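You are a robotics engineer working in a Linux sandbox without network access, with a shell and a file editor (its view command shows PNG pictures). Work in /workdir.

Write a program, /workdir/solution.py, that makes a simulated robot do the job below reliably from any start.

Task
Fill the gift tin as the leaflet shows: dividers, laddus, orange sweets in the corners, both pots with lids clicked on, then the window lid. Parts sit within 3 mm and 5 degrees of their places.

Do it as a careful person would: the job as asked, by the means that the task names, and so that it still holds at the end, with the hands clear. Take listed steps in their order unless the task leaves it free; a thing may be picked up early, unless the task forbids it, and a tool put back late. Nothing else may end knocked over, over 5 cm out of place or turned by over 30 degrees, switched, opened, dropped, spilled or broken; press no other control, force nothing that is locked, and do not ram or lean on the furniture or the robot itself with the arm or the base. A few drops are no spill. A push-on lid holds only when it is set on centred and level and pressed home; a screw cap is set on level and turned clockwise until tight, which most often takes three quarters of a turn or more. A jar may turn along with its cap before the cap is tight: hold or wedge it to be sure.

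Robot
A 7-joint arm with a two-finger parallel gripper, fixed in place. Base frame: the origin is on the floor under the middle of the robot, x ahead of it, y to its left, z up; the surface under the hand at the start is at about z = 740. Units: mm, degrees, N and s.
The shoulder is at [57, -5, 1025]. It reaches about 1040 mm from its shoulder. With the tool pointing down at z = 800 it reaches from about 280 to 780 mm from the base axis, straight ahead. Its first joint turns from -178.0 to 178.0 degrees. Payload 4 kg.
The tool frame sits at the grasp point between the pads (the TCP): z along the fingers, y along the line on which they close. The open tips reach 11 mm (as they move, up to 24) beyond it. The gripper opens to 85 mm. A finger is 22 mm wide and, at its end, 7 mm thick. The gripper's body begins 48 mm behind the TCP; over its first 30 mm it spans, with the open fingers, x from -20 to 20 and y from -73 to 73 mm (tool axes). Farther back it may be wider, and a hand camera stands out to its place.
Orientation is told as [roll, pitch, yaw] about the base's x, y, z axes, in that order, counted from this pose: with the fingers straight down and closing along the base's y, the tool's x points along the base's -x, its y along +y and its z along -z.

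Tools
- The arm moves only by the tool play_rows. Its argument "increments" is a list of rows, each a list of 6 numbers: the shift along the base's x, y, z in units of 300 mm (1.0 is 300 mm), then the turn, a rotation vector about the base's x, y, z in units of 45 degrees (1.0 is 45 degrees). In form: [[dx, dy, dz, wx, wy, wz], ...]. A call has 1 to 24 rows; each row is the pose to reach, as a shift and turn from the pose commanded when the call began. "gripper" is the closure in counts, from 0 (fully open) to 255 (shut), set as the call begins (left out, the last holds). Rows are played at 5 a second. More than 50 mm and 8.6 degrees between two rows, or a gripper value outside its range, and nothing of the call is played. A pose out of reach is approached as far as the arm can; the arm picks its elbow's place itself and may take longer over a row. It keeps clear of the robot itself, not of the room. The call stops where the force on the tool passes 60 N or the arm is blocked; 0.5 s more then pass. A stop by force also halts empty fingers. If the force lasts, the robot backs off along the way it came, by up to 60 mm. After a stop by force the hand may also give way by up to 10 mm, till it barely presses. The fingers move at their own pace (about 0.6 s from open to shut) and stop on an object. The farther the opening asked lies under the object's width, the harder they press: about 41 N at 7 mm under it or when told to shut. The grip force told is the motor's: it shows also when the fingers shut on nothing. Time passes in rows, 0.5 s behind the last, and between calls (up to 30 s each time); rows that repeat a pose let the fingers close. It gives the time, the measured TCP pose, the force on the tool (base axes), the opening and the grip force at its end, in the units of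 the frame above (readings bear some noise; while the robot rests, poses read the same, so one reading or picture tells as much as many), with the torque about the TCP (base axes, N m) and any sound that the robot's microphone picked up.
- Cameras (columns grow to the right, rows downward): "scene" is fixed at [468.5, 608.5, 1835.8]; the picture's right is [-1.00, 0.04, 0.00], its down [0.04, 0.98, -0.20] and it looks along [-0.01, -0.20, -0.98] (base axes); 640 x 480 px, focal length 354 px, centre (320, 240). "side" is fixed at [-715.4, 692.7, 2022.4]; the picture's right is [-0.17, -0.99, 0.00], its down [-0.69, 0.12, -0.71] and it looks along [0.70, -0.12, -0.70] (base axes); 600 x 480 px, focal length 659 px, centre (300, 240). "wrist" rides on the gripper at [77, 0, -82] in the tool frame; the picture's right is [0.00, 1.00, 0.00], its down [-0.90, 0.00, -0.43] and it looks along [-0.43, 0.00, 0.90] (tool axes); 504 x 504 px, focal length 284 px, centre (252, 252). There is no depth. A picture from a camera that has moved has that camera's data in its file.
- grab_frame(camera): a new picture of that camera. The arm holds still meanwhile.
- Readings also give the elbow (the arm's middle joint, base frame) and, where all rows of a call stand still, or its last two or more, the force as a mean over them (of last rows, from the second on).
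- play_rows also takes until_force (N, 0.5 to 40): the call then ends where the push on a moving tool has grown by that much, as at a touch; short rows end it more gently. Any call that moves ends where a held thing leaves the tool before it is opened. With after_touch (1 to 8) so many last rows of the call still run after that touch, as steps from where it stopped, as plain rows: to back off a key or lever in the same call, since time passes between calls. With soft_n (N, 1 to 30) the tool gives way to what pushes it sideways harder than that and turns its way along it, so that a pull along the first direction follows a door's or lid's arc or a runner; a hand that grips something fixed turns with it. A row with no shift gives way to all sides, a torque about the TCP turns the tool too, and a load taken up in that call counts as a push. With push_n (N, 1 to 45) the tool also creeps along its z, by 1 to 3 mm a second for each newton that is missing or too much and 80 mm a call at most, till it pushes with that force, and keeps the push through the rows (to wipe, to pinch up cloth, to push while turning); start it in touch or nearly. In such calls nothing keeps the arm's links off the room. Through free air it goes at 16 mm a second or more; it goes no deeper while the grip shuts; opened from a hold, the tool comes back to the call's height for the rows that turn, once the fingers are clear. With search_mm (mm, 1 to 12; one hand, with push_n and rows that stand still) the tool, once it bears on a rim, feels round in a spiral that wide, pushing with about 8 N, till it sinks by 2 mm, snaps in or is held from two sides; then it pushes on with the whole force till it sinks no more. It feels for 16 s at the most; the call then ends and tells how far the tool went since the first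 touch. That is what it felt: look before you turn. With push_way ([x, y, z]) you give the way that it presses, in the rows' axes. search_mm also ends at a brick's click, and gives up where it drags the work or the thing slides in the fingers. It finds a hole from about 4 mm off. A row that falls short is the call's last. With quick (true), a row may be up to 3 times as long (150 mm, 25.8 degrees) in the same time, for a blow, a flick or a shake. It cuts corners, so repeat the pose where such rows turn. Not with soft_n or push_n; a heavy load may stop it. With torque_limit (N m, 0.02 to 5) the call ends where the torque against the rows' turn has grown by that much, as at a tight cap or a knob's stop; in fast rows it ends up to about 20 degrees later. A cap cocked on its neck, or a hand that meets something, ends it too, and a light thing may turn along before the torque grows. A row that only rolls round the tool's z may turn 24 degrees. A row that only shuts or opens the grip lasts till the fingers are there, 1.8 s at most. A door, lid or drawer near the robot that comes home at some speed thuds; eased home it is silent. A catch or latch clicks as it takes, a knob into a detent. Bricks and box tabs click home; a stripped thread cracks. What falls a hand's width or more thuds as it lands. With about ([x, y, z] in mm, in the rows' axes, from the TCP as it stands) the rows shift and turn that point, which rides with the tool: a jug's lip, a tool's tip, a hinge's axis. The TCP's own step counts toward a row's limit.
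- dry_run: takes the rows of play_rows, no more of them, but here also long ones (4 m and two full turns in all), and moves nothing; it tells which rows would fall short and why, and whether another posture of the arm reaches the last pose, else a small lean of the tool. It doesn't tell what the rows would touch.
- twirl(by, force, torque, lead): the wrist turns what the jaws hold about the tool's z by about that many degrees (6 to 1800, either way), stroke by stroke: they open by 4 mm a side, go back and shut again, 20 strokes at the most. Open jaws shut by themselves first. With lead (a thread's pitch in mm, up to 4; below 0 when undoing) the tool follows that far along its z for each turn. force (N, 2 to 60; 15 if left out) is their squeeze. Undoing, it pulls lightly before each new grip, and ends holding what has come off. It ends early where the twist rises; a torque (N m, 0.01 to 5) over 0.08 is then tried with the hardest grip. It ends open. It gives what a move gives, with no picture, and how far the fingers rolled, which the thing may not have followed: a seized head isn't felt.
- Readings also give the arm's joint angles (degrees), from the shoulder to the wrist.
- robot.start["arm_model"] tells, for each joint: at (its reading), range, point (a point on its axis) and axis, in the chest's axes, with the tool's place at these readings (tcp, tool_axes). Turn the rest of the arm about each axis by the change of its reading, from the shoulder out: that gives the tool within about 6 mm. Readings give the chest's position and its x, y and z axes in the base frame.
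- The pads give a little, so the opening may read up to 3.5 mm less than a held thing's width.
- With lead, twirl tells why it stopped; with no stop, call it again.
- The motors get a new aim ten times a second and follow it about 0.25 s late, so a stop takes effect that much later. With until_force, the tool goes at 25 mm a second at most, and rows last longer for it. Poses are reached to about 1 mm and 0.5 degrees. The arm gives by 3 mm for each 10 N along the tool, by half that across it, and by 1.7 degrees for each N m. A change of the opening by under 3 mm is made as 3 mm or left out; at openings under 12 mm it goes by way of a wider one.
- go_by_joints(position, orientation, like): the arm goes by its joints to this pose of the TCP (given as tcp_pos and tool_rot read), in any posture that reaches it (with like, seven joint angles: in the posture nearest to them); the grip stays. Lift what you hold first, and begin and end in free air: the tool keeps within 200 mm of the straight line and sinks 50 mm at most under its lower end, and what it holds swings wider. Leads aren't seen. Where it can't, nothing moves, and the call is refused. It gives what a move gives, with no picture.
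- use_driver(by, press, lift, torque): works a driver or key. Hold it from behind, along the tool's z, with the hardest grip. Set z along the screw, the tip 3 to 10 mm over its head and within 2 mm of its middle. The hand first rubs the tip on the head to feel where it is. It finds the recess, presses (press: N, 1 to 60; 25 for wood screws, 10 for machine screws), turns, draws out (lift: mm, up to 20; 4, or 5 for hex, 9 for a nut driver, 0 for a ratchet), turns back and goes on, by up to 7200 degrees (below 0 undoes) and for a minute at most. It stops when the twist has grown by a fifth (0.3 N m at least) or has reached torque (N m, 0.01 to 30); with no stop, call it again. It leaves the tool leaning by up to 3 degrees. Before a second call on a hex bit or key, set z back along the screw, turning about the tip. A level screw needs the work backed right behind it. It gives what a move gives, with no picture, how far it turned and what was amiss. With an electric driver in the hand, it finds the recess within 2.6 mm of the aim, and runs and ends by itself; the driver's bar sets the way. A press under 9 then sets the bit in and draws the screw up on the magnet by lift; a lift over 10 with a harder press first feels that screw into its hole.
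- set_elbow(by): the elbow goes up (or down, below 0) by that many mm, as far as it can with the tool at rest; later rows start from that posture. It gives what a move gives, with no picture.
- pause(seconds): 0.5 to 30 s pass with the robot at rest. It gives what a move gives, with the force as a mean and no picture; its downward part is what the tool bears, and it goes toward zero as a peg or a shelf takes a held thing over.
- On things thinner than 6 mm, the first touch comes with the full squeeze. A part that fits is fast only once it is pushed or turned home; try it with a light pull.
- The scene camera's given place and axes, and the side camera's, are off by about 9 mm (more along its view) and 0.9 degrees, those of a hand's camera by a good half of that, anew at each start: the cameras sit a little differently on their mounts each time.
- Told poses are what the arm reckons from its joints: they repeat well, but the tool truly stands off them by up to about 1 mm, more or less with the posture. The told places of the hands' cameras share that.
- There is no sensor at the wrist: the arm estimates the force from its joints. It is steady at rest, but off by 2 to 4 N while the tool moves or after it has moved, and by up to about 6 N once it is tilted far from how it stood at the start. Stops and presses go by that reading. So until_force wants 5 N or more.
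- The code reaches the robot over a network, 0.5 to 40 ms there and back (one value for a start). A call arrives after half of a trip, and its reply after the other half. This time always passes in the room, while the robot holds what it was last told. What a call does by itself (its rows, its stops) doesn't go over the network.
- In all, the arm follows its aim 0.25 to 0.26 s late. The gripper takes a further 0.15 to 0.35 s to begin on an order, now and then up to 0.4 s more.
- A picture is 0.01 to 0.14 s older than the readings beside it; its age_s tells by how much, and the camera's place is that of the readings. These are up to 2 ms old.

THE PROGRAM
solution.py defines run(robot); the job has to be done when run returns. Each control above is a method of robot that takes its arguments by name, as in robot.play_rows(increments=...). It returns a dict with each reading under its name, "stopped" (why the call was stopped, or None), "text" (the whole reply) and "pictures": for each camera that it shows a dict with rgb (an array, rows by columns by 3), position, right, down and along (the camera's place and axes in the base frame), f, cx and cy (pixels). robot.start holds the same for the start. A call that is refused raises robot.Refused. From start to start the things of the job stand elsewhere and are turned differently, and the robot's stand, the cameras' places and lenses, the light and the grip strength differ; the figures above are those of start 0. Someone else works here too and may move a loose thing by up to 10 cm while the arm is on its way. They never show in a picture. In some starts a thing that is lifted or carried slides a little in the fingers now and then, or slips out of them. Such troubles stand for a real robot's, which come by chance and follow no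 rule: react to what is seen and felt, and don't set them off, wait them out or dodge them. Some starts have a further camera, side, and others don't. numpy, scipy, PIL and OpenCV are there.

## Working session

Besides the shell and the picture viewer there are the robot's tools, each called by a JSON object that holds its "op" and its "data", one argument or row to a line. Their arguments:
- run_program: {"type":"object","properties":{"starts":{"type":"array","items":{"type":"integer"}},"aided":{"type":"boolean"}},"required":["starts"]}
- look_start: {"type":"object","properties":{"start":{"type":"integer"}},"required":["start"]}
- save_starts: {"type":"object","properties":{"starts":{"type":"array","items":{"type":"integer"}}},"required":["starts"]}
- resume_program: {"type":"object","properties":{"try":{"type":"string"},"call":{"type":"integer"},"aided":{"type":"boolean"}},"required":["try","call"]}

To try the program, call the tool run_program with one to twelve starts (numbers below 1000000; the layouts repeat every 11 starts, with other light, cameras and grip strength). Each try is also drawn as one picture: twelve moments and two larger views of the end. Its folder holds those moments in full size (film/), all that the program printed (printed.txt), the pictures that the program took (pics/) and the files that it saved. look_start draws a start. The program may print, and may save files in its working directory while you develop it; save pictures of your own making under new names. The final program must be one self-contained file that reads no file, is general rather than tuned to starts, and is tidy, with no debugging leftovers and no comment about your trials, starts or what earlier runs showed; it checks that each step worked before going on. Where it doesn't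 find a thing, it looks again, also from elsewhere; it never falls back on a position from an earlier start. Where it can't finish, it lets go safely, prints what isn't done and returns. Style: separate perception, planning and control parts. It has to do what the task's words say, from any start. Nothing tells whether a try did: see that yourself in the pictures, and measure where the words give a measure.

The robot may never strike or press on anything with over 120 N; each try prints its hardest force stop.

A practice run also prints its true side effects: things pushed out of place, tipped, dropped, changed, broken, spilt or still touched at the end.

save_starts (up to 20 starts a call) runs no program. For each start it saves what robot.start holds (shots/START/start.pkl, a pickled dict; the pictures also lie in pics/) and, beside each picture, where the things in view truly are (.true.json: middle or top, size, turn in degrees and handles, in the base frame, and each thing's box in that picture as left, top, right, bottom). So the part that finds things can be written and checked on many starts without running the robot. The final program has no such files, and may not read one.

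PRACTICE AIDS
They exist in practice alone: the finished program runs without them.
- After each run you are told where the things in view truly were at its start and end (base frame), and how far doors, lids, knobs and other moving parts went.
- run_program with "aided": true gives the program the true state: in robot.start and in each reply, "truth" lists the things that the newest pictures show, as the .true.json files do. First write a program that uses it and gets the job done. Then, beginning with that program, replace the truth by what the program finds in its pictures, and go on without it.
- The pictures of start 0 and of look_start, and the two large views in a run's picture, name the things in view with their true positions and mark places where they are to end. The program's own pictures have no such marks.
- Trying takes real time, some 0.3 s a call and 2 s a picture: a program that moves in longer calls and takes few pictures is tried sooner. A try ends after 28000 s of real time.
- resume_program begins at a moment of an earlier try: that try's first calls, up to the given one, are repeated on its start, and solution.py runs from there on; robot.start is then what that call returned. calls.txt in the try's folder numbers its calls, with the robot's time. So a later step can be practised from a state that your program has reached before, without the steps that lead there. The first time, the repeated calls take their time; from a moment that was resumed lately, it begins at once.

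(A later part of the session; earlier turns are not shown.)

```bash
cd /workdir; cat src/30_* src/31_* src/40_*
```

```text
# ----------------------------------------------------------------------------------------------
# Planning: obstacles, reach and routes. The hand's heading is the side on which its camera rides;
# a lean points the fingers that way.
# ----------------------------------------------------------------------------------------------

WRIST_BEHIND_TCP, WRIST_REACH, HEADING_RANGE = 309.4, 712.0, 135.0
CARRY_HEIGHT = 62.0


def hand_rotation(heading, lean=0.0):
    return turn("z", heading) @ turn("y", -lean) @ np.diag([1.0, -1.0, -1.0])


def heading_of(tool):
    return wrap(yaw_of(tool) + 180)


def lean_of(tool):
    return np.degrees(np.arctan2(tool[2, 0], -tool[2, 2]))


def finger_points(gap):
    """Points on both fingers, in the tool frame."""
    points = []
    for back, thickness in ((0, 7.3), (6, 9), (14, 13), (24, 17), (36, 21)):
        across = gap / 2 + np.linspace(0, thickness, 4)
        points.append(box_corners(span(11, 2.75), np.r_[across, -across], [tip_reach(gap) - back]))
    return np.vstack(points)


def hand_points(gap):
    """Points on the fingers, the palm, the hand camera and the wrist, in the tool frame."""
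    return np.vstack([finger_points(gap),
                      box_corners((-20, 0, 20), np.linspace(-1, 1, 7) * (50 + gap / 3.7), (-48, -78)),
                      box_corners((55, 80, 105), (-26, 0, 26), (-68, -115)),
                      box_corners((-46, 20, 90), (-46, 0, 46), (-130, -190, -260))])


@dataclass
class Obstacle:
    """Something that stands on the table: a box, a cylinder, or a board that rises along its y."""

    pose: np.ndarray
    half: tuple
    height: float
    is_round: bool = False
    slope: float = None

    def top(self, points, margin):
        """Its height under each point that comes within the margin."""
        x, y, _ = apply(inverse(self.pose), points).T
        if self.is_round:
            within = np.hypot(x, y) < self.half[0] + margin
        else:
            within = np.hypot(np.maximum(np.abs(x) - self.half[0], 0),
                              np.maximum(np.abs(y) - self.half[1], 0)) < margin
        height = self.height
        if self.slope:
            height = np.minimum(height, (y + self.half[1] + margin) * self.slope)
        return np.where(within, self.pose[2, 3] + height, -np.inf)


def obstacles_of(kind, pose):
    if kind is TIN:
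        return tin_obstacles(pose)
    if kind is LEAFLET:
        return [Obstacle(pose @ level(0, 110, 0), (LEAFLET_HALF, 110), LEAFLET_HEIGHT,
                         slope=LEAFLET_HEIGHT / LEAFLET_DEPTH)]
    if kind is WINDOW_LID:
        return [Obstacle(pose, LID_HALF, LID_HEIGHT + 1), Obstacle(pose, BOW_HALF, BOW_TOP)]
    if kind is POT:
        return [Obstacle(pose, kind.half, 23, True), Obstacle(pose, (18.3, 18.3), kind.height, True)]
    if kind in (LADDU, ORANGE):
        return [Obstacle(pose, kind.half, 28, True), Obstacle(pose, (15, 15), kind.height, True)]
    return [Obstacle(pose, kind.half, kind.height, kind.is_round)]


def tin_obstacles(tin):
    """The frame and the four walls of the tin."""
    (a, b), (c, d) = TIN_INSIDE, TIN_OUTSIDE
    obstacles = []
    for s in (1, -1):
        obstacles += [Obstacle(tin @ level(s * (a + c) / 2, 0, 0), ((c - a) / 2, d), RIM_HEIGHT),
                      Obstacle(tin @ level(0, s * (b + d) / 2, 0), (c, (d - b) / 2), RIM_HEIGHT),
                      Obstacle(tin @ level(s * (FRAME_HALF[0] - 10), 0, 0), (10, FRAME_HALF[1]), FRAME_HEIGHT),
                      Obstacle(tin @ level(0, s * (FRAME_HALF[1] - 10), 0), (FRAME_HALF[0], 10), FRAME_HEIGHT)]
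    return obstacles


def intrusion(points, obstacles, margin):
    """How far these points have to rise to be clear of the obstacles."""
    return max([0.0] + [np.max(obstacle.top(points, margin) - points[:, 2]) for obstacle in obstacles])


class Reach:
    """Where the arm can hold its tool, and the ways between such poses."""

    def __init__(self, start):
        points = np.array(start["arm_model"]["point"])
        self.shoulder = np.array(start["chest position"]) + np.r_[points[0, :2], points[1, 2]]

    def polar(self, point):
        x, y = point[:2] - self.shoulder[:2]
        return np.hypot(x, y), np.degrees(np.arctan2(y, x))

    def point(self, radius, bearing, height):
        return np.r_[self.shoulder[:2], height] + turn("z", bearing)[:, 0] * radius

    def twist(self, tool):
        """The hand's heading, counted from straight away from the shoulder."""
        return wrap(heading_of(tool) - self.polar(tool[:3, 3])[1])

    def stretch(self, tool):
        return np.linalg.norm(tool[:3, 3] - WRIST_BEHIND_TCP * tool[:3, 2] - self.shoulder)

    def allows(self, *tools):
        return all(260 < self.stretch(t) < WRIST_REACH and abs(self.twist(t)) < HEADING_RANGE for t in tools)

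    def route(self, start, goal, last_joint, is_clear):
        """Poses on an arc round the shoulder, drawn in where reach or an obstacle asks for it."""
        first, last = (np.r_[self.polar(t[:3, 3]), t[2, 3], self.twist(t), lean_of(t)] for t in (start, goal))
        first[3] = last_joint + wrap(first[3] - last_joint)
        change = last - first
        length = np.linalg.norm(goal[:3, 3] - start[:3, 3])
        count = int(max(length / 36, np.hypot(change[1] + change[3], change[4]) / 6.3)) + 1
        poses = []
        for share in np.arange(1, count) / count:
            radius, bearing, height, twist, lean = first + change * (0.8 * share + 0.1 - 0.1 * np.cos(np.pi * share))
            for inward in np.arange(0, 200, 5):
                pose = frame(self.point(radius - inward, bearing, height), hand_rotation(bearing + twist, lean))
                if self.stretch(pose) < WRIST_REACH + 5 and is_clear(pose):
                    break
            poses.append(pose)
        return poses + [goal]
# ----------------------------------------------------------------------------------------------
# Planning: places in the tin, grips and view points
# ----------------------------------------------------------------------------------------------

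HOVER, POT_LID_SEAT, WINDOW_LID_SEAT = 60.0, 26.6, 13.0


def cells(columns, rows):
    return [level(column * CELL_PITCH, row * CELL_PITCH, TIN_FLOOR) for column in columns for row in rows]


# The steps in the order of the leaflet, each with its places in the tin's frame.
PLACES = {
    LONG_DIVIDER: cells([0], (0.5, -0.5)),
    SHORT_DIVIDER: [place @ level(0, 0, 0, 90) for place in cells((0, 1, -1), [0])],
    POT: cells((0.5, -0.5), [0]),
    POT_LID: [raised(place, POT_LID_SEAT) for place in cells((0.5, -0.5), [0])],
    LADDU: cells((0.5, -0.5), (1, -1)) + cells((1.5, -1.5), [0]),
    ORANGE: cells((1.5, -1.5), (1, -1)),
    WINDOW_LID: [level(0, 0, WINDOW_LID_SEAT)],
}


@dataclass(frozen=True)
class Handling:
    """How a kind of part is held."""

    width: float        # between the pads
    approach: float     # opening on the way down
    squeeze: float      # opening asked while it is held
    release: float      # opening for letting go
    tips: float         # height of the finger tips over its foot
    higher: float       # how much higher they may take it
    over: float = 30.0  # how far over its place it halts for a look
    drop: float = 0.0   # how far over its place it may be let go
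    ahead: float = 0.0  # how far ahead of its middle it is taken


HANDLING = {
    LONG_DIVIDER: Handling(3, 16, 0, 12, 9, 4, ahead=21),
    SHORT_DIVIDER: Handling(3, 16, 0, 12, 9, 4),
    POT: Handling(39.7, 54, 33, 45, 19, 9, drop=5),
    POT_LID: Handling(41.2, 56, 33, 48, 1.5, 2, over=16),
    LADDU: Handling(37.5, 52, 31, 42, 16.5, 8, drop=9),
    ORANGE: Handling(37, 52, 31, 42, 18, 6, drop=9),
    WINDOW_LID: Handling(23, 50, 0, 42, LID_HEIGHT + 3, 6, over=44),
}


def grip_pose(kind, thing, heading, lean):
    """The tool's pose for holding a thing that stands upright."""
    handling, rotation = HANDLING[kind], hand_rotation(heading, lean)
    tipped = np.sin(np.radians(lean))
    tips = thing[:3, 3] + turn("z", heading) @ (handling.ahead + 12 * tipped, 0, handling.tips + 11 * tipped)
    return frame(tips - rotation[:, 2] * tip_reach(handling.width), rotation)


def rise_to_clear(tool, gaps, obstacles, margin=1.2):
    """How far the hand has to rise so that its fingers can move between two openings."""
    points = apply(tool, np.vstack([hand_points(max(gaps)), finger_points(min(gaps))]))
    return intrusion(points - UP * margin, obstacles, margin)


def grip_turns(kind):
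    """The hand's possible headings, counted from the thing's x, each with a cost."""
    if kind is WINDOW_LID:
        return [(side + skew, abs(skew)) for side in range(0, 360, 90) for skew in range(-24, 25, 4)]
    return [(side, 0) for side in range(0, 360, 15 if kind.is_round else 180)]


def is_near(thing, place):
    """Whether a thing stands so near its place that it only has to be shifted."""
    return np.linalg.norm(thing[:3, 3] - place[:3, 3]) < 9 and abs(wrap(yaw_of(thing) - yaw_of(place))) < 5


@dataclass
class Transfer:
    """The tool's pose for taking a part, and by how much the part ends turned in its place."""

    cost: float
    grip: np.ndarray
    spin: float


def plan_transfer(reach, kind, thing, place, around_thing, around_place):
    """The best way to take a thing and set it in its place; None if there is none."""
    handling, best = HANDLING[kind], None
    spins = [0] if is_near(thing, place) else range(0, 360, 15 if kind.is_round else 180)
    for lean, (side, side_cost) in itertools.product(range(0, 64, 3), grip_turns(kind)):
        cost = 0.4 * lean + side_cost
        grip = grip_pose(kind, thing, yaw_of(thing) + side, lean)
        if (best and cost > best.cost) or not reach.allows(grip, raised(grip, HOVER)):
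            continue
        rise = rise_to_clear(grip, (handling.approach, handling.width), around_thing)
        if rise > handling.higher:
            continue
        grip = raised(grip, rise)
        cost += 2 * rise + abs(reach.twist(grip)) / 90
        for spin in spins:
            tool = place @ level(0, 0, 0, spin) @ inverse(thing) @ grip
            total = cost + abs(reach.twist(tool) - 15) / 90 + (4 if spin and kind.is_round else 0)
            if (best and total > best.cost) or not reach.allows(tool, raised(tool, HOVER)):
                continue
            drop = rise_to_clear(tool, (handling.release, handling.width), around_place)
            if drop <= handling.drop and not (best and total + drop > best.cost):
                best = Transfer(total + drop, grip, spin)
    return best


def view_pose(reach, mount, target, distance, heading, is_clear, least_lean=10):
    """A tool pose from which the hand camera sees the target, clear of the fingers."""
    sight = mount[:3, :3] @ unit([0, -0.18, 1])
    for shorter, lean in itertools.product((1, 0.8, 0.6), range(least_lean, 66, 3)):
        rotation = hand_rotation(heading, lean)
        tool = frame(target - rotation @ (mount[:3, 3] + sight * distance / shorter), rotation)
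        if reach.allows(tool) and is_clear(tool):
            return tool
    return None
# ----------------------------------------------------------------------------------------------
# Control
# ----------------------------------------------------------------------------------------------

ROW_UNITS, ROWS_PER_CALL, ROW_TURN = np.repeat([300.0, 45.0], 3), 24, 8.0
DOWN, GIVE_PER_NEWTON = [0.0, 0.0, -1.0], 0.3


class Mishap(Exception):
    """A step went wrong; it may be tried again."""


class Arm:
    """The robot's moves and its latest readings."""

    def __init__(self, robot):
        self.robot = robot
        self.asked_gap = OPEN_GAP
        self.clicks = 0
        self._note(robot.start)
        self.aim = self.pose

    def _note(self, reply):
        rotation = Rotation.from_euler("xyz", reply["tool_rot"], degrees=True).as_matrix()
        self.pose = frame(reply["tcp_pos"], rotation @ TOOL_DOWN)
        self.joints, self.gap = reply["joint angles"], reply["finger_gap"]
        self.force, self.stopped = np.array(reply["contact_force"]), reply["stopped"]
        self.clicks += bool(re.search(r"heard:.*(snap|click)", reply["text"]))

    def _play(self, poses, **options):
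        """Plays rows. They count from the commanded pose, of which aim is the running estimate."""
        rows = [(offset(self.aim, pose) / ROW_UNITS).tolist() for pose in poses]
        closure = int(np.clip(round(255 * (1 - self.asked_gap / OPEN_GAP)), 0, 255))
        try:
            self._note(self.robot.play_rows(increments=rows, gripper=closure, **options))
        except self.robot.Refused as refusal:
            raise Mishap(f"a move was refused ({refusal})") from refusal
        miss = offset(poses[-1], self.pose)
        self.aim = moved(poses[-1], np.where(np.abs(miss) < 1.3, 0.3 * miss, miss))

    def _follow(self, waypoints, step, **options):
        poses = []
        for start, goal in zip([self.aim] + waypoints, waypoints):
            way = offset(start, goal)
            count = int(max(np.linalg.norm(way[:3]) / step, np.linalg.norm(way[3:]) / min(ROW_TURN, step))) + 1
            poses += [moved(start, way * (i + 1) / count) for i in range(count)]
        while poses:
            first = offset(self.aim, poses[0])
            if np.linalg.norm(first[3:]) > 30 or np.linalg.norm(first[:3]) > 120:
                raise Mishap("the arm fell behind its way")
            if np.linalg.norm(first[:3]) > 49 or np.linalg.norm(first[3:]) > 8.5:
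                poses.insert(0, moved(self.aim, first / 2))
                continue
            self._play(poses[:ROWS_PER_CALL], **options)
            poses = [] if self.stopped else poses[ROWS_PER_CALL:]

    def move(self, waypoints, step=45.0, gap=None):
        """Goes through the waypoints in free air, in rows of at most step mm."""
        self.asked_gap = self.asked_gap if gap is None else gap
        for way in (waypoints, waypoints[-1:]):
            self._follow(way, step)
            if self.stopped:
                raise Mishap(self.stopped)
            if np.abs(offset(self.pose, waypoints[-1])).max() < 2:
                return

    def rest(self, seconds=0.5):
        self._note(self.robot.pause(seconds=seconds))

    def grip(self, gap):
        """Sets the opening and waits for the fingers."""
        self.asked_gap = gap
        self._play([self.aim] * 3)

    def feel(self, goal, force=6.0, step=1.5):
        """Creeps toward the goal till it touches something; tells how far above the goal it ends."""
        self._follow([goal], step, until_force=force)
        return self.pose[2, 3] - goal[2, 3]

    def feel_round(self, width, force):
        """Pushes down and feels in a spiral for the way in."""
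        self._play([self.aim] * 3, push_n=force, search_mm=width, push_way=DOWN)

    def press(self, force):
        self._play([self.aim] * 8, push_n=force, push_way=DOWN)

    def back_off(self, height):
        """Takes a push off and rises by that height."""
        goal = raised(self.pose, height)
        for _ in range(5):
            self._follow([raised(goal, GIVE_PER_NEWTON * max(self.force[2] - 3, 0))], 5)
            if self.pose[2, 3] > goal[2, 3] - 1:
                return
```

```bash
cd /workdir; cat src/50_*
```

```text
# ----------------------------------------------------------------------------------------------
# The job: getting about, looking, and keeping track of the parts
# ----------------------------------------------------------------------------------------------

@dataclass(eq=False)
class Part:
    """A part, where it was last seen, and the number of its place once it sits there."""

    kind: Kind
    pose: np.ndarray
    place: int = None


class Bench:
    """What is known about the things on the table, and the hand's ways among them."""

    def __init__(self, robot):
        self.arm = Arm(robot)
        self.eyes = Eyes(robot, self.arm)
        self.reach = Reach(robot.start)
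        self.table, self.tray_yaw = TABLE_HEIGHT, 0.0
        self.fixtures, self.parts, self.missed_at = {}, [], []
        self.load = np.zeros((0, 3))

    @property
    def tin(self):
        return self.fixtures[TIN]

    def loose(self, kind):
        return [part for part in self.parts if part.kind is kind and part.place is None]

    def forget(self, part):
        self.parts.remove(part)
        self.missed_at.append(part.pose)

    def obstacles(self, near, but=None):
        things = list(self.fixtures.items()) + [(p.kind, p.pose) for p in self.parts if p is not but]
        return [obstacle for kind, pose in things if kind is LEAFLET or apart(pose, near) < 300
                for obstacle in obstacles_of(kind, pose)]

    # Getting about

    def clears_leaflet(self, tool, margin=20):
        if LEAFLET not in self.fixtures:
            return True
        points = apply(tool, np.vstack([hand_points(self.arm.asked_gap), self.load]))
        return intrusion(points, obstacles_of(LEAFLET, self.fixtures[LEAFLET]), margin) == 0

    def lifted(self, tool):
        """The pose, raised if need be till the hand and its load pass over everything."""
        lowest = apply(tool, np.vstack([finger_points(0), finger_points(OPEN_GAP), self.load]))[:, 2].min()
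        return raised(tool, max(0.0, self.table + CARRY_HEIGHT - lowest))

    def travel(self, goal, gap=None):
        """Goes up, across and down to the goal; the opening changes once the hand is up."""
        arm, above = self.arm, self.lifted(goal)
        if self.lifted(arm.aim)[2, 3] > arm.aim[2, 3] + 6:
            arm.move([raised(arm.aim, 6), self.lifted(arm.aim)], 15)
        route = self.reach.route(arm.aim, above, arm.joints[6], self.clears_leaflet)
        if goal[2, 3] < above[2, 3] - 1:
            route += [moved(above, offset(above, goal) * share) for share in (0.3, 0.6, 0.85, 1)]
        arm.move(route, gap=gap)

    def look(self, target, distance, twist=0.0, least_lean=10):
        """A picture from the hand camera, with the fingers open, of what stands at a pose."""
        middle = raised(target, 20)[:3, 3]
        tool = view_pose(self.reach, self.eyes.mount, middle, distance, self.reach.polar(middle)[1] + twist,
                         lambda pose: self.clears_leaflet(pose, 35), least_lean)
        if tool is None:
            raise Mishap("no view point is within reach")
        self.travel(self.lifted(tool), OPEN_GAP)
        return self.eyes.wrist()

    def park(self, aside=0.0):
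        """Draws the hand in, out of the fixed cameras' way."""
        bearing = self.reach.polar(self.fixtures.get(TIN, self.arm.pose)[:3, 3])[1] + aside
        self.travel(frame(self.reach.point(330, bearing, self.table + 300), hand_rotation(bearing)), OPEN_GAP)

    # Finding

    def overviews(self):
        """Pictures from the fixed cameras, with the hand parked here and there."""
        for aside in (0, -35, 35):
            self.park(aside)
            for name in self.eyes.fixed_cameras:
                yield self.eyes.fixed(name)

    def survey(self):
        """Finds the tin and the leaflet, calibrates the hand camera and counts the parts."""
        for view in self.overviews():
            found = {kind: spot(kind, view, self.reach.shoulder, 1200, self.table) for kind in (TIN, LEAFLET)}
            self.fixtures.update({kind: poses[0] for kind, poses in found.items() if poses})
            if len(self.fixtures) == len(found) and self.calibrate():
                break
        else:
            raise Mishap("the tin or the leaflet wasn't found")
        for kind, places in PLACES.items():
            for hint in self.hints(kind, view):
                if len(self.loose(kind)) < len(places):
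                    self.scan(kind, hint)
        on_tray = [part for part in self.parts if part.kind in (POT, LADDU, ORANGE)]
        if len(on_tray) > 3:
            rows = row_direction([part.pose for part in on_tray])
            self.tray_yaw = yaw_of(self.tin) + wrap(rows - yaw_of(self.tin), 180)
        for part in self.parts:
            if part.kind.is_round:
                part.pose = level(*part.pose[:3, 3], self.tray_yaw)

    def calibrate(self):
        """Measures the hand camera's true place together with the tin; tells whether that worked."""
        views = [self.look(self.tin, 230, twist, lean) for twist, lean in ((0, 12), (-90, 8), (90, 8))]
        self.eyes.mount_error = mount_from_gripper(views[0]).x
        for view in views:
            view.camera = view.tool @ self.eyes.mount
        for rough in spot(TIN, views[0], self.tin[:3, 3], 200, self.table)[:1]:
            rough, _ = refine(tin_outline, views[:1], rough, (9, 9, 1, FIXED, FIXED, 3), (8, 4, 2),
                              [span(8, 1), span(8, 1), [0], [0], [0], span(3, 1)])
            self.eyes.mount_error, tin, fit = mount_and_tin(views, self.eyes.mount_error, rough)
            if fit.share > 0.7:
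                self.fixtures[TIN], self.table = tin, tin[2, 3]
                return True
        return False

    def measure_tin(self, view):
        """Updates the tin's pose from a close view; tells whether it shows where it was."""
        tin, fit = refine(tin_outline, [view], self.tin, (0.5, 0.5, FIXED, FIXED, FIXED, 0.2), (4, 2))
        if fit.share > 0.5:
            self.fixtures[TIN] = level(*tin[:2, 3], self.tin[2, 3], yaw_of(tin))
        return fit.share > 0.3

    def hints(self, kind, view):
        """Places at which a fixed camera shows something like a part of this kind."""
        leaflet = box_corners((-LEAFLET_HALF, LEAFLET_HALF), [0], [0])
        leaflet = np.vstack([leaflet, leaflet + (0, LEAFLET_DEPTH, LEAFLET_HEIGHT)])
        printed = view.cover([apply(self.fixtures[LEAFLET], leaflet)])
        for pose in spot(RACK if kind in DIVIDERS else kind, view, self.reach.shoulder, 1100, self.table, 0.4):
            known = any(part.kind.is_round and apart(part.pose, pose) < 30 for part in self.parts)
            if not known and view.shows(view.project(pose[:3, 3]), 1 - printed):
                yield pose

    def scan(self, kind, target):
        """Looks round a place for parts of this kind, and notes the round ones of any kind."""
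        try:
            view = self.look(target, 230 if kind in DIVIDERS else 280)
        except Mishap as mishap:
            print(f"Can't look there: {mishap}.")
            return
        if kind in DIVIDERS:
            rack = find_box(RACK, view, target[:3, 3], 200, self.table)
            if rack is not None:
                self.fixtures[RACK] = rack
                for found in find_dividers(view, rack):
                    self.note(*found)
        if kind is WINDOW_LID:
            self.note(kind, find_box(kind, view, target[:3, 3], 200, self.table))
        self.note_round(view, target, 180)

    def note_round(self, view, middle, reach):
        for kind in ROUND_KINDS:
            for pose in find_round(kind, view, middle[:3, 3], reach, self.table, self.tin):
                self.note(kind, level(*pose[:3, 3], self.tray_yaw))

    def note(self, kind, pose):
        """Enters a part that was seen, or updates the loose one that it is."""
        if pose is None:
            return
        same = [part for part in self.parts if part.kind is kind and apart(part.pose, pose) < 20]
        if not same:
            self.parts.append(Part(kind, pose))
        elif same[0].place is None:
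            same[0].pose = pose

    def places_to_search(self, kind):
        """Where a part went missing, then what the fixed cameras hint at, then the whole table."""
        while self.missed_at:
            yield self.missed_at.pop()
        for view in self.overviews():
            yield from itertools.islice(self.hints(kind, view), 4)
        top, bearing = self.eyes.fixed(), self.reach.polar(self.tin[:3, 3])[1]
        for radius, aside in itertools.product((620, 860, 400), (0, 22, 44, 66, -22, -44, -66)):
            point = self.reach.point(radius, bearing + aside, self.table)
            if top.shows(top.project(point), top.clear):
                yield frame(point)

    def find(self, kind):
        """The loose parts of this kind; if none is known, it looks for one."""
        targets = self.places_to_search(kind)
        while not self.loose(kind):
            target = next(targets, None)
            if target is None:
                raise Mishap(f"no {kind.name} was found")
            self.scan(kind, target)
        return self.loose(kind)
```

```bash
cd /workdir; cat src/60_*; cat dev/debug.py dev/build.sh dev/ov.py dev/lib.py
```

```text
# ----------------------------------------------------------------------------------------------
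# The job: moving the parts into the tin
# ----------------------------------------------------------------------------------------------

TOLERANCE, MISHAPS_PER_STEP = 2.2, 8


class Packer:
    """Takes one part after the other, sets it in its place and checks it there."""

    def __init__(self, bench):
        self.bench, self.arm, self.eyes = bench, bench.arm, bench.eyes
        self.part = self.held = None

    def open_places(self, kind):
        taken = [part.place for part in self.bench.parts if part.kind is kind]
        return [number for number in range(len(PLACES[kind])) if number not in taken]

    def open_steps(self):
        return [kind for kind in PLACES if self.open_places(kind)]

    def place_pose(self, kind, number):
        return self.bench.tin @ PLACES[kind][number]

    def pack(self):
        """Works through the steps, going back to an earlier one if its part is found amiss."""
        mishaps = dict.fromkeys(PLACES, 0)
        while self.open_steps():
            kind = self.open_steps()[0]
            try:
                if kind is WINDOW_LID:
                    self.inspect()
                self.transfer(kind)
            except Mishap as mishap:
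                print(f"{kind.name.capitalize()}: {mishap}.")
                self.recover()
                mishaps[kind] += 1
                if mishaps[kind] > MISHAPS_PER_STEP:
                    raise

    def transfer(self, kind):
        part, number, plan = self.approach(kind)
        self.take(part, plan.grip)
        if is_near(part.pose, self.place_pose(kind, number)) and kind.is_round and kind is not POT_LID:
            self.shift_to(self.place_pose(kind, number))
        else:
            self.set_in(number, plan.spin)
        self.let_go()
        self.check(part, number)

    # Taking

    def choose(self, kind):
        """The next part and place: first what lies amiss in the tin, else the farthest part."""
        bench, numbers = self.bench, self.open_places(kind)
        part = max(bench.find(kind), key=lambda p: (lies_in(bench.tin, p.pose), bench.reach.polar(p.pose[:3, 3])[0]))
        if not lies_in(bench.tin, part.pose):
            return part, numbers[0]
        number = min(numbers, key=lambda n: apart(self.place_pose(kind, n), part.pose))
        place_yaw = yaw_of(self.place_pose(kind, number))
        turned = 0 if kind.is_round else wrap(yaw_of(part.pose) - place_yaw, 180)
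        part.pose = level(*part.pose[:3, 3], place_yaw + turned)
        return part, number

    def plan(self, part, number):
        bench, place = self.bench, self.place_pose(part.kind, number)
        around = bench.obstacles(part.pose, None if part.kind is WINDOW_LID else part)
        plan = plan_transfer(bench.reach, part.kind, part.pose, place, around, bench.obstacles(place, part))
        if plan is None:
            bench.forget(part)
            raise Mishap("there is no room to take it")
        return plan

    def approach(self, kind):
        """Hovers over the next part and measures it there; gives it, its place's number and the plan."""
        bench = self.bench
        for _ in range(6):
            part, number = self.choose(kind)
            bench.travel(raised(self.plan(part, number).grip, HOVER), OPEN_GAP)
            view = self.eyes.wrist()
            pose = confirm(kind, view, part.pose)
            if pose is None:
                bench.forget(part)
            bench.note_round(view, part.pose, 120)
            if pose is not None:
                part.pose = pose
                return part, number, self.plan(part, number)
        raise Mishap("it isn't where it was seen")

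    def holds(self):
        handling = HANDLING[self.part.kind]
        return handling.squeeze + 1.5 < self.arm.gap < handling.approach - 6

    def take(self, part, grip):
        arm, handling = self.arm, HANDLING[part.kind]
        self.part = part
        self.bench.travel(raised(grip, 45), handling.approach)
        if arm.feel(grip, 7, 3) > 2.5:
            raise Mishap("the fingers met something on the way down")
        arm.grip(handling.squeeze)
        if not self.holds():
            raise Mishap("the fingers didn't get it")
        self.held = inverse(arm.pose) @ part.pose
        self.held[1, 3] = 0
        along, across = (span(half, half / 2) for half in part.kind.half)
        self.bench.load = apply(self.held, box_corners(along, across, [0]))

    # Setting in

    def goal_for(self, place):
        return place @ inverse(self.held)

    def measure_held(self, view):
        """Notes how the part sits in the fingers, if it has slid."""
        kind, expected = self.part.kind, view.tool @ self.held
        if kind.is_round:
            spread = (3, 3, 3, FIXED, FIXED, FIXED)
        else:
            spread = (3, 3, 3, 2, 2, 3) if kind is WINDOW_LID else (3, 1, 1, FIXED, FIXED, 0.5)
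        pose, fit = refine(kind.outline, [view], expected, spread, (8, 4, 2))
        if fit.share > 0.45 and not (kind.is_round and np.linalg.norm(offset(pose, expected)[:3]) < 2):
            self.held = inverse(view.tool) @ pose

    def target(self, number, spin):
        """Where the held part has to go; a pot lid goes where its pot stands."""
        kind = self.part.kind
        place = self.place_pose(kind, number) @ level(0, 0, 0, spin)
        if kind is POT_LID:
            place[:2, 3] = next(p for p in self.bench.parts if p.kind is POT and p.place == number).pose[:2, 3]
        return place

    def set_in(self, number, spin):
        """Carries the held part over its place, looks, and sets it in; it may take several tries."""
        bench, kind = self.bench, self.part.kind
        handling = HANDLING[kind]
        for _ in range(4):
            bench.travel(raised(self.goal_for(self.target(number, spin)), handling.over))
            view = self.eyes.wrist()
            if not self.holds():
                raise Mishap("it has left the fingers")
            if kind is not WINDOW_LID and not bench.measure_tin(view):
                raise Mishap("the tin isn't where it was")
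            self.measure_held(view)
            place = self.target(number, spin)
            self.arm.move([raised(self.goal_for(place), handling.over - 2)], 5)
            lower = self.click_on if kind is POT_LID else self.lower if kind.is_round else self.seat
            if lower(place):
                if kind is POT_LID:
                    self.shift_to(self.place_pose(kind, number) @ level(0, 0, 0, spin))
                return
            self.arm.back_off(5)
        raise Mishap("it won't go into its place")

    def lower(self, place):
        """Lowers a round part into its cell as far as the fingers can follow it."""
        handling, goal = HANDLING[self.part.kind], self.goal_for(place)
        drop = rise_to_clear(goal, (handling.release, handling.width), self.bench.obstacles(place, self.part))
        return self.arm.feel(raised(goal, drop), 6, 2.5) < 4

    def seat(self, place):
        """Lowers a close-fitting part, feeling for the way in wherever it meets an edge."""
        arm, goal = self.arm, self.goal_for(place)
        arm.feel(raised(goal, -4))
        for _ in range(4):
            if arm.pose[2, 3] < goal[2, 3] + 2.5 or not self.holds():
                break
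            arm.feel_round(3, 12)
        return self.holds() and arm.pose[2, 3] < goal[2, 3] + 4

    def click_on(self, place):
        """Sets a pot lid on and presses, ever harder, till it clicks."""
        arm, clicks = self.arm, self.arm.clicks
        if arm.feel(raised(self.goal_for(place), -4)) > 9:
            return False
        for force in (10, 17, 25, 35, 45):
            if arm.clicks == clicks and self.holds():
                arm.press(force)
        return arm.clicks > clicks

    def shift_to(self, place):
        """Lifts the held part just off the floor and sets it down in the middle of its cell."""
        goal = self.goal_for(place)
        self.arm.back_off(2)
        self.arm.move([frame(np.r_[goal[:2, 3], self.arm.pose[2, 3]], goal[:3, :3])], 2)
        self.arm.feel(goal)

    def let_go(self):
        self.part.pose = self.arm.pose @ self.held
        self.arm.grip(HANDLING[self.part.kind].release)
        self.part = self.held = None
        self.bench.load = np.zeros((0, 3))

    # Checking and recovering

    def judge(self, part, number, view, tolerance):
        """Books a part as sitting in its place, as loose or as missing, by what the view shows."""
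        place = self.place_pose(part.kind, number)
        pose = confirm(part.kind, view, place, FIXED if part.kind.is_round else 3)
        part.place = None
        if pose is None:
            self.bench.forget(part)
            raise Mishap(f"a {part.kind.name} doesn't show in its place")
        part.pose, miss = pose, offset(place, pose)
        if np.linalg.norm(miss[:2]) > tolerance or np.abs(miss[2:]).max() > 3:
            raise Mishap(f"a {part.kind.name} sits {np.linalg.norm(miss[:3]):.1f} mm off its place")
        part.place = number

    def check(self, part, number):
        self.bench.travel(raised(self.arm.aim, HOVER), OPEN_GAP)
        view = self.eyes.wrist()
        if part.kind is not WINDOW_LID:
            self.bench.measure_tin(view)
        self.judge(part, number, view, TOLERANCE)

    def inspect(self):
        """A last look at the sweets and the pots before the tin is closed."""
        view = self.bench.look(self.bench.tin, 230)
        self.bench.measure_tin(view)
        for part in list(self.bench.parts):
            if part.kind in (POT_LID, LADDU, ORANGE) and part.place is not None:
                self.judge(part, part.place, view, TOLERANCE + 0.6)

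    def recover(self):
        """Frees the hand: what it still holds goes back to where it was taken from."""
        arm, bench, part = self.arm, self.bench, self.part
        if part is None:
            return
        try:
            if self.held is not None and self.holds():
                bench.travel(raised(self.goal_for(part.pose), 45))
                self.seat(part.pose) if part.kind in DIVIDERS else arm.feel(self.goal_for(part.pose), 6, 2.5)
                self.let_go()
        except Mishap as mishap:
            print(f"Putting it back: {mishap}.")
        if self.part is not None:
            if self.held is not None:
                part.pose = level(*arm.pose[:2, 3], bench.table)
            bench.forget(part)
            arm.grip(max(arm.asked_gap, HANDLING[part.kind].release))
            self.part = self.held = None
            bench.load = np.zeros((0, 3))


def run(robot):
    bench = Bench(robot)
    packer = Packer(bench)
    try:
        bench.survey()
        packer.pack()
        print("The tin is filled and closed.")
    except Mishap as mishap:
        print(f"Giving up: {mishap}. Not done:", ", ".join(kind.name for kind in packer.open_steps()))
    try:
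        bench.park()
    except Mishap as mishap:
        print(f"The hand can't be parked: {mishap}.")
# ---- practice-only tracing ----
import pickle as _pk, os as _os, time as _time, builtins as _bi
np.set_printoptions(precision=2, suppress=True, linewidth=200)
_N = [0]; _CALLS = [0]; _LAST = [None]
_LOG = open('log.txt', 'w')
def log(*a): _bi.print(*a, file=_LOG, flush=True)
def print(*a): _bi.print(f'#{_CALLS[0]} v{_N[0]}', *[str(x)[:110] for x in a]); log('!!', *a)
def _f(v, d=1): return '[' + ' '.join(f'{x + 0:.{d}f}' for x in np.round(v, d)) + ']'
_play0 = Arm._play
def _play(self, poses, **o):
    _play0(self, poses, **o)
    extra = [l for l in _LAST[0]['text'].split('\n') if l.split(':')[0] not in ('time','tcp_pos','tool_rot','contact_force','torque','finger_gap','gripper_force','joint angles','elbow','chest position','chest axes','mean force',"joints allow a turn about the tool's z of")]
    log(f'   #{_CALLS[0]} n={len(poses)}', *[f'{k[:5]}={v}' for k, v in o.items() if k != 'push_way'], f'z={self.pose[2,3]:.1f} e' + _f(offset(poses[-1], self.pose)), 'F' + _f(self.force, 0), f'gap {self.gap}/{self.asked_gap:.0f} g{_LAST[0]["gripper_force"]:.0f}', 'q' + _f(self.joints, 0), (self.stopped or '').replace('the force on the tool changed by as much as was asked', 'touch').split(';')[0], *[e for e in extra if e != self.stopped])
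Arm._play = _play
class _Rob:
    def __init__(s, r): s.r = r; s.start = r.start; s.Refused = r.Refused
    def __getattr__(s, n):
        f = getattr(s.r, n)
        def g(**k):
            _CALLS[0] += 1; o = f(**k)
            if 'tcp_pos' in o: _LAST[0] = o
            if n == 'pause' and 'heard' in o['text']: log('   pause', o['text'].split('heard')[1])
            return o
        return g
_wrist0, _fixed0 = Eyes.wrist, Eyes.fixed
def _keep(v, name):
    _N[0] += 1; v.n = _N[0]; log(f'   picture {v.n} {name} call#{_CALLS[0]} by', *[f.name for f in __import__('traceback').extract_stack()[-5:-2]])
    _pk.dump(dict(rgb=np.uint8(np.clip(v.rgb, 0, 255)), f=v.focal, cx=v.centre[0]+.5, cy=v.centre[1]+.5, camera=v.camera, tool=v.tool, gap=v.gap), open(f'v{v.n:03d}.pkl', 'wb'))
    return v
Eyes.wrist = lambda s: _keep(_wrist0(s), 'wrist')
Eyes.fixed = lambda s, name='scene': _keep(_fixed0(s, name), name)
_refine0 = refine
_OVER = {}; _QUIET = [0]; _FIT = [None]
def refine(outline, views, rough, spread, *a, **k):
    pose, fit = _refine0(outline, views, rough, spread, *a, **k)
    kind = next((q for q in (TIN, RACK, *PLACES) if q.outline is outline), None); name = kind.name if kind else 'other'
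    v = views[-1]
    col = colour_share(v, kind.colour, apply(pose, SWATCHES[kind])) if kind in SWATCHES else 0
    log(f'   {"." if _QUIET[0] else ""}fit {name} v{v.n} x' + _f(fit.x), f'{fit.hits}/{fit.visible} c{col:.2f} at', _f(pose[:3, 3]), f'{yaw_of(pose):.1f}')
    _OVER.setdefault(v.n, []).append((sightings_of(outline, [v], pose)[0].edges(np.zeros(6))[2], rough, pose, name, _QUIET[0], fit.hits, fit.visible, col))
    return pose, fit
_find_round0 = find_round
def find_round(*a):
    _QUIET[0] = 1
    try: return _find_round0(*a)
    finally: _QUIET[0] = 0
def _trace(cls, name, before=None, after=None):
    f0 = getattr(cls, name)
    def f(s, *a, **k):
        if before: before(s, *a)
        r = f0(s, *a, **k)
        if after: after(s, r, *a)
        return r
    setattr(cls, name, f)
_trace(Packer, 'transfer', lambda s, k: log('=====', k.name, s.open_places(k)[0], f't={_LAST[0]["time"]:.0f}'))
_trace(Packer, 'plan', None, lambda s, t, part, n: log(f'  plan {t.cost:.1f} at', _f(part.pose[:3, 3]), f'lean {lean_of(t.grip):.0f} twist {s.bench.reach.twist(t.grip):.0f} spin {t.spin} side {wrap(heading_of(t.grip) - yaw_of(part.pose)):.0f} stretch {s.bench.reach.stretch(t.grip):.0f}'))
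for _n in ('seat', 'lower', 'click_on'):
    _trace(Packer, _n, None, lambda s, r, place, _n=_n: log(f'  {_n} {r}', _f(offset(s.goal_for(place), s.arm.pose))))
_trace(Bench, 'survey', None, lambda s, r: (log('mount', _f(s.eyes.mount_error, 2), 'tin', _f(s.tin[:3, 3]), f'{yaw_of(s.tin):.1f}'), [log('  part', p.kind.name, _f(p.pose[:3, 3]), f'{yaw_of(p.pose):.0f}') for p in s.parts]))
_trace(Bench, 'forget', lambda s, p: log('  forget', p.kind.name, _f(p.pose[:3, 3])))
_run0 = run
def run(robot):
    try: _run0(_Rob(robot))
    finally: _pk.dump(_OVER, open('over.pk', 'wb'))
#!/bin/bash
# build.sh [extra files...]: solution.py = src/* + extras
cd /workdir
python - "$@" <<'P'
import glob,sys
parts=[open(f).read().rstrip('\n') for f in sorted(glob.glob('src/*.py'))+sys.argv[1:]]
text=parts[0]+'\n\n'+'\n\n\n'.join(parts[1:])+'\n'
open('solution.py','w').write(text); compile(text,'solution.py','exec')
P
# ov.py run cols scale n n ... [crop=x,y,w,h]
exec(open('/workdir/dev/lib.py').read())
a=sys.argv; run=sorted(glob.glob(f'/workdir/runs/*{a[1]}'))[-1]; O=pickle.load(open(run+'/over.pk','rb')) if os.path.exists(run+'/over.pk') else {}
crop=[tuple(map(int,k[5:].split(','))) for k in a if k.startswith('crop=')]; raw='raw' in a
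ns=[]
for k in a[4:]:
    if k[0].isdigit(): p=list(map(int,k.split('-'))); ns+=range(p[0],p[-1]+1)
ims=[]
for n in ns:
    im=draw(rv(run,n),[] if raw else [o[0] for o in O.get(n,[])],s=float(a[3]),rad=12,crop=(crop[0][:2],*crop[0][2:]) if crop else None).copy(); cv2.putText(im,str(n),(4,20),0,.7,(255,255,255),2); ims.append(im)
sheet(ims,int(a[2]))
import pickle,glob,sys,os; sys.path.insert(0,"/workdir/dev")
for _f in sorted(glob.glob('/workdir/src/*.py')):
    exec(compile(open(_f).read(),_f,'exec'))
np.set_printoptions(precision=2,suppress=True,linewidth=200)
def draw(view,pts,cols=((255,0,0),(0,0,255),(255,0,255),(0,255,255),(255,255,0),(0,255,0)),s=2,crop=None,gamma=0.8,rad=16):
    im=cv2.resize(np.uint8(255*np.clip(view.rgb/255,0,1)**gamma),None,fx=s,fy=s,interpolation=cv2.INTER_CUBIC)
    for i,P in enumerate(pts):
        for p in P:
            if np.abs(p).max()<2000: cv2.circle(im,tuple(np.round(((p+.5)*s-.5)*16).astype(int)),rad,cols[i%len(cols)],-1,cv2.LINE_AA,4)
    if crop is not None:
        (x,y),w,h=crop; x=int(np.clip(x-w/2,0,view.size[0]-w)*s); y=int(np.clip(y-h/2,0,view.size[1]-h)*s); im=im[y:y+int(h*s),x:x+int(w*s)]
    return im
def sheet(ims,cols,out='/tmp/m1.png'):
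    h=max(i.shape[0] for i in ims); w=max(i.shape[1] for i in ims)
    W=np.zeros((h*(-(-len(ims)//cols)),w*cols,3),np.uint8)
    for k,i in enumerate(ims): W[h*(k//cols):h*(k//cols)+i.shape[0],w*(k%cols):w*(k%cols)+i.shape[1]]=i
    cv2.imwrite(out,W[:,:,::-1])
def rawview(f,X):
    d=pickle.load(open(f,'rb')); C=np.c_[d['right'],d['down'],d['along']]
    T=frame(d['p'],Rotation.from_matrix(C@CAMERA_MOUNT[:3,:3].T).as_matrix())
    g=colour_gains(d['rgb']); v=View(d,T@CAMERA_MOUNT@nudge(X),np.ones(3) if g is None else g,T,d['gap']); v.truth=d.get('truth'); return v
_J=pickle.load(open('/workdir/dev/joint.pk','rb')); JX={s:z[:6] for s,z in zip(_J[0],_J[4])}; JT={s:z[6:10] for s,z in zip(_J[0],_J[4])}
def jv(s,n): return rawview(f'/workdir/runs/005_start{s}/{n}.pkl',JX[s])
def tri(obs):
    A=np.zeros((3,3));b=np.zeros(3)
    for v,uv in obs:
        d=unit(v.camera[:3,:3]@np.r_[(np.array(uv)-v.centre)/v.focal,1]); M=np.eye(3)-np.outer(d,d); A+=M; b+=M@v.camera[:3,3]
    p=np.linalg.solve(A,b); return p,[float(np.linalg.norm(v.project(p)-uv).round(1)) for v,uv in obs]
JX[4]=np.array([4.09,3.57,-0.54,0.36,0.1,-0.37])
def v4(n): return rawview(f'/workdir/runs/004_start4/{n}.pkl',JX[4])
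def startview(s,cam='scene'):
    o=pickle.load(open(f'/workdir/shots/{s}/start.pkl','rb')); p=o['pictures'].get(cam)
    if p is None: return None
    return View(p,frame(p['position'],np.c_[p['right'],p['down'],p['along']]),colour_gains(p['rgb']))
def rv(run,n):
    d=pickle.load(open(f'{run}/v{n:03d}.pkl','rb')); v=View(d,d['camera'],np.ones(3),d['tool'],d['gap']); v.n=n; return v
```

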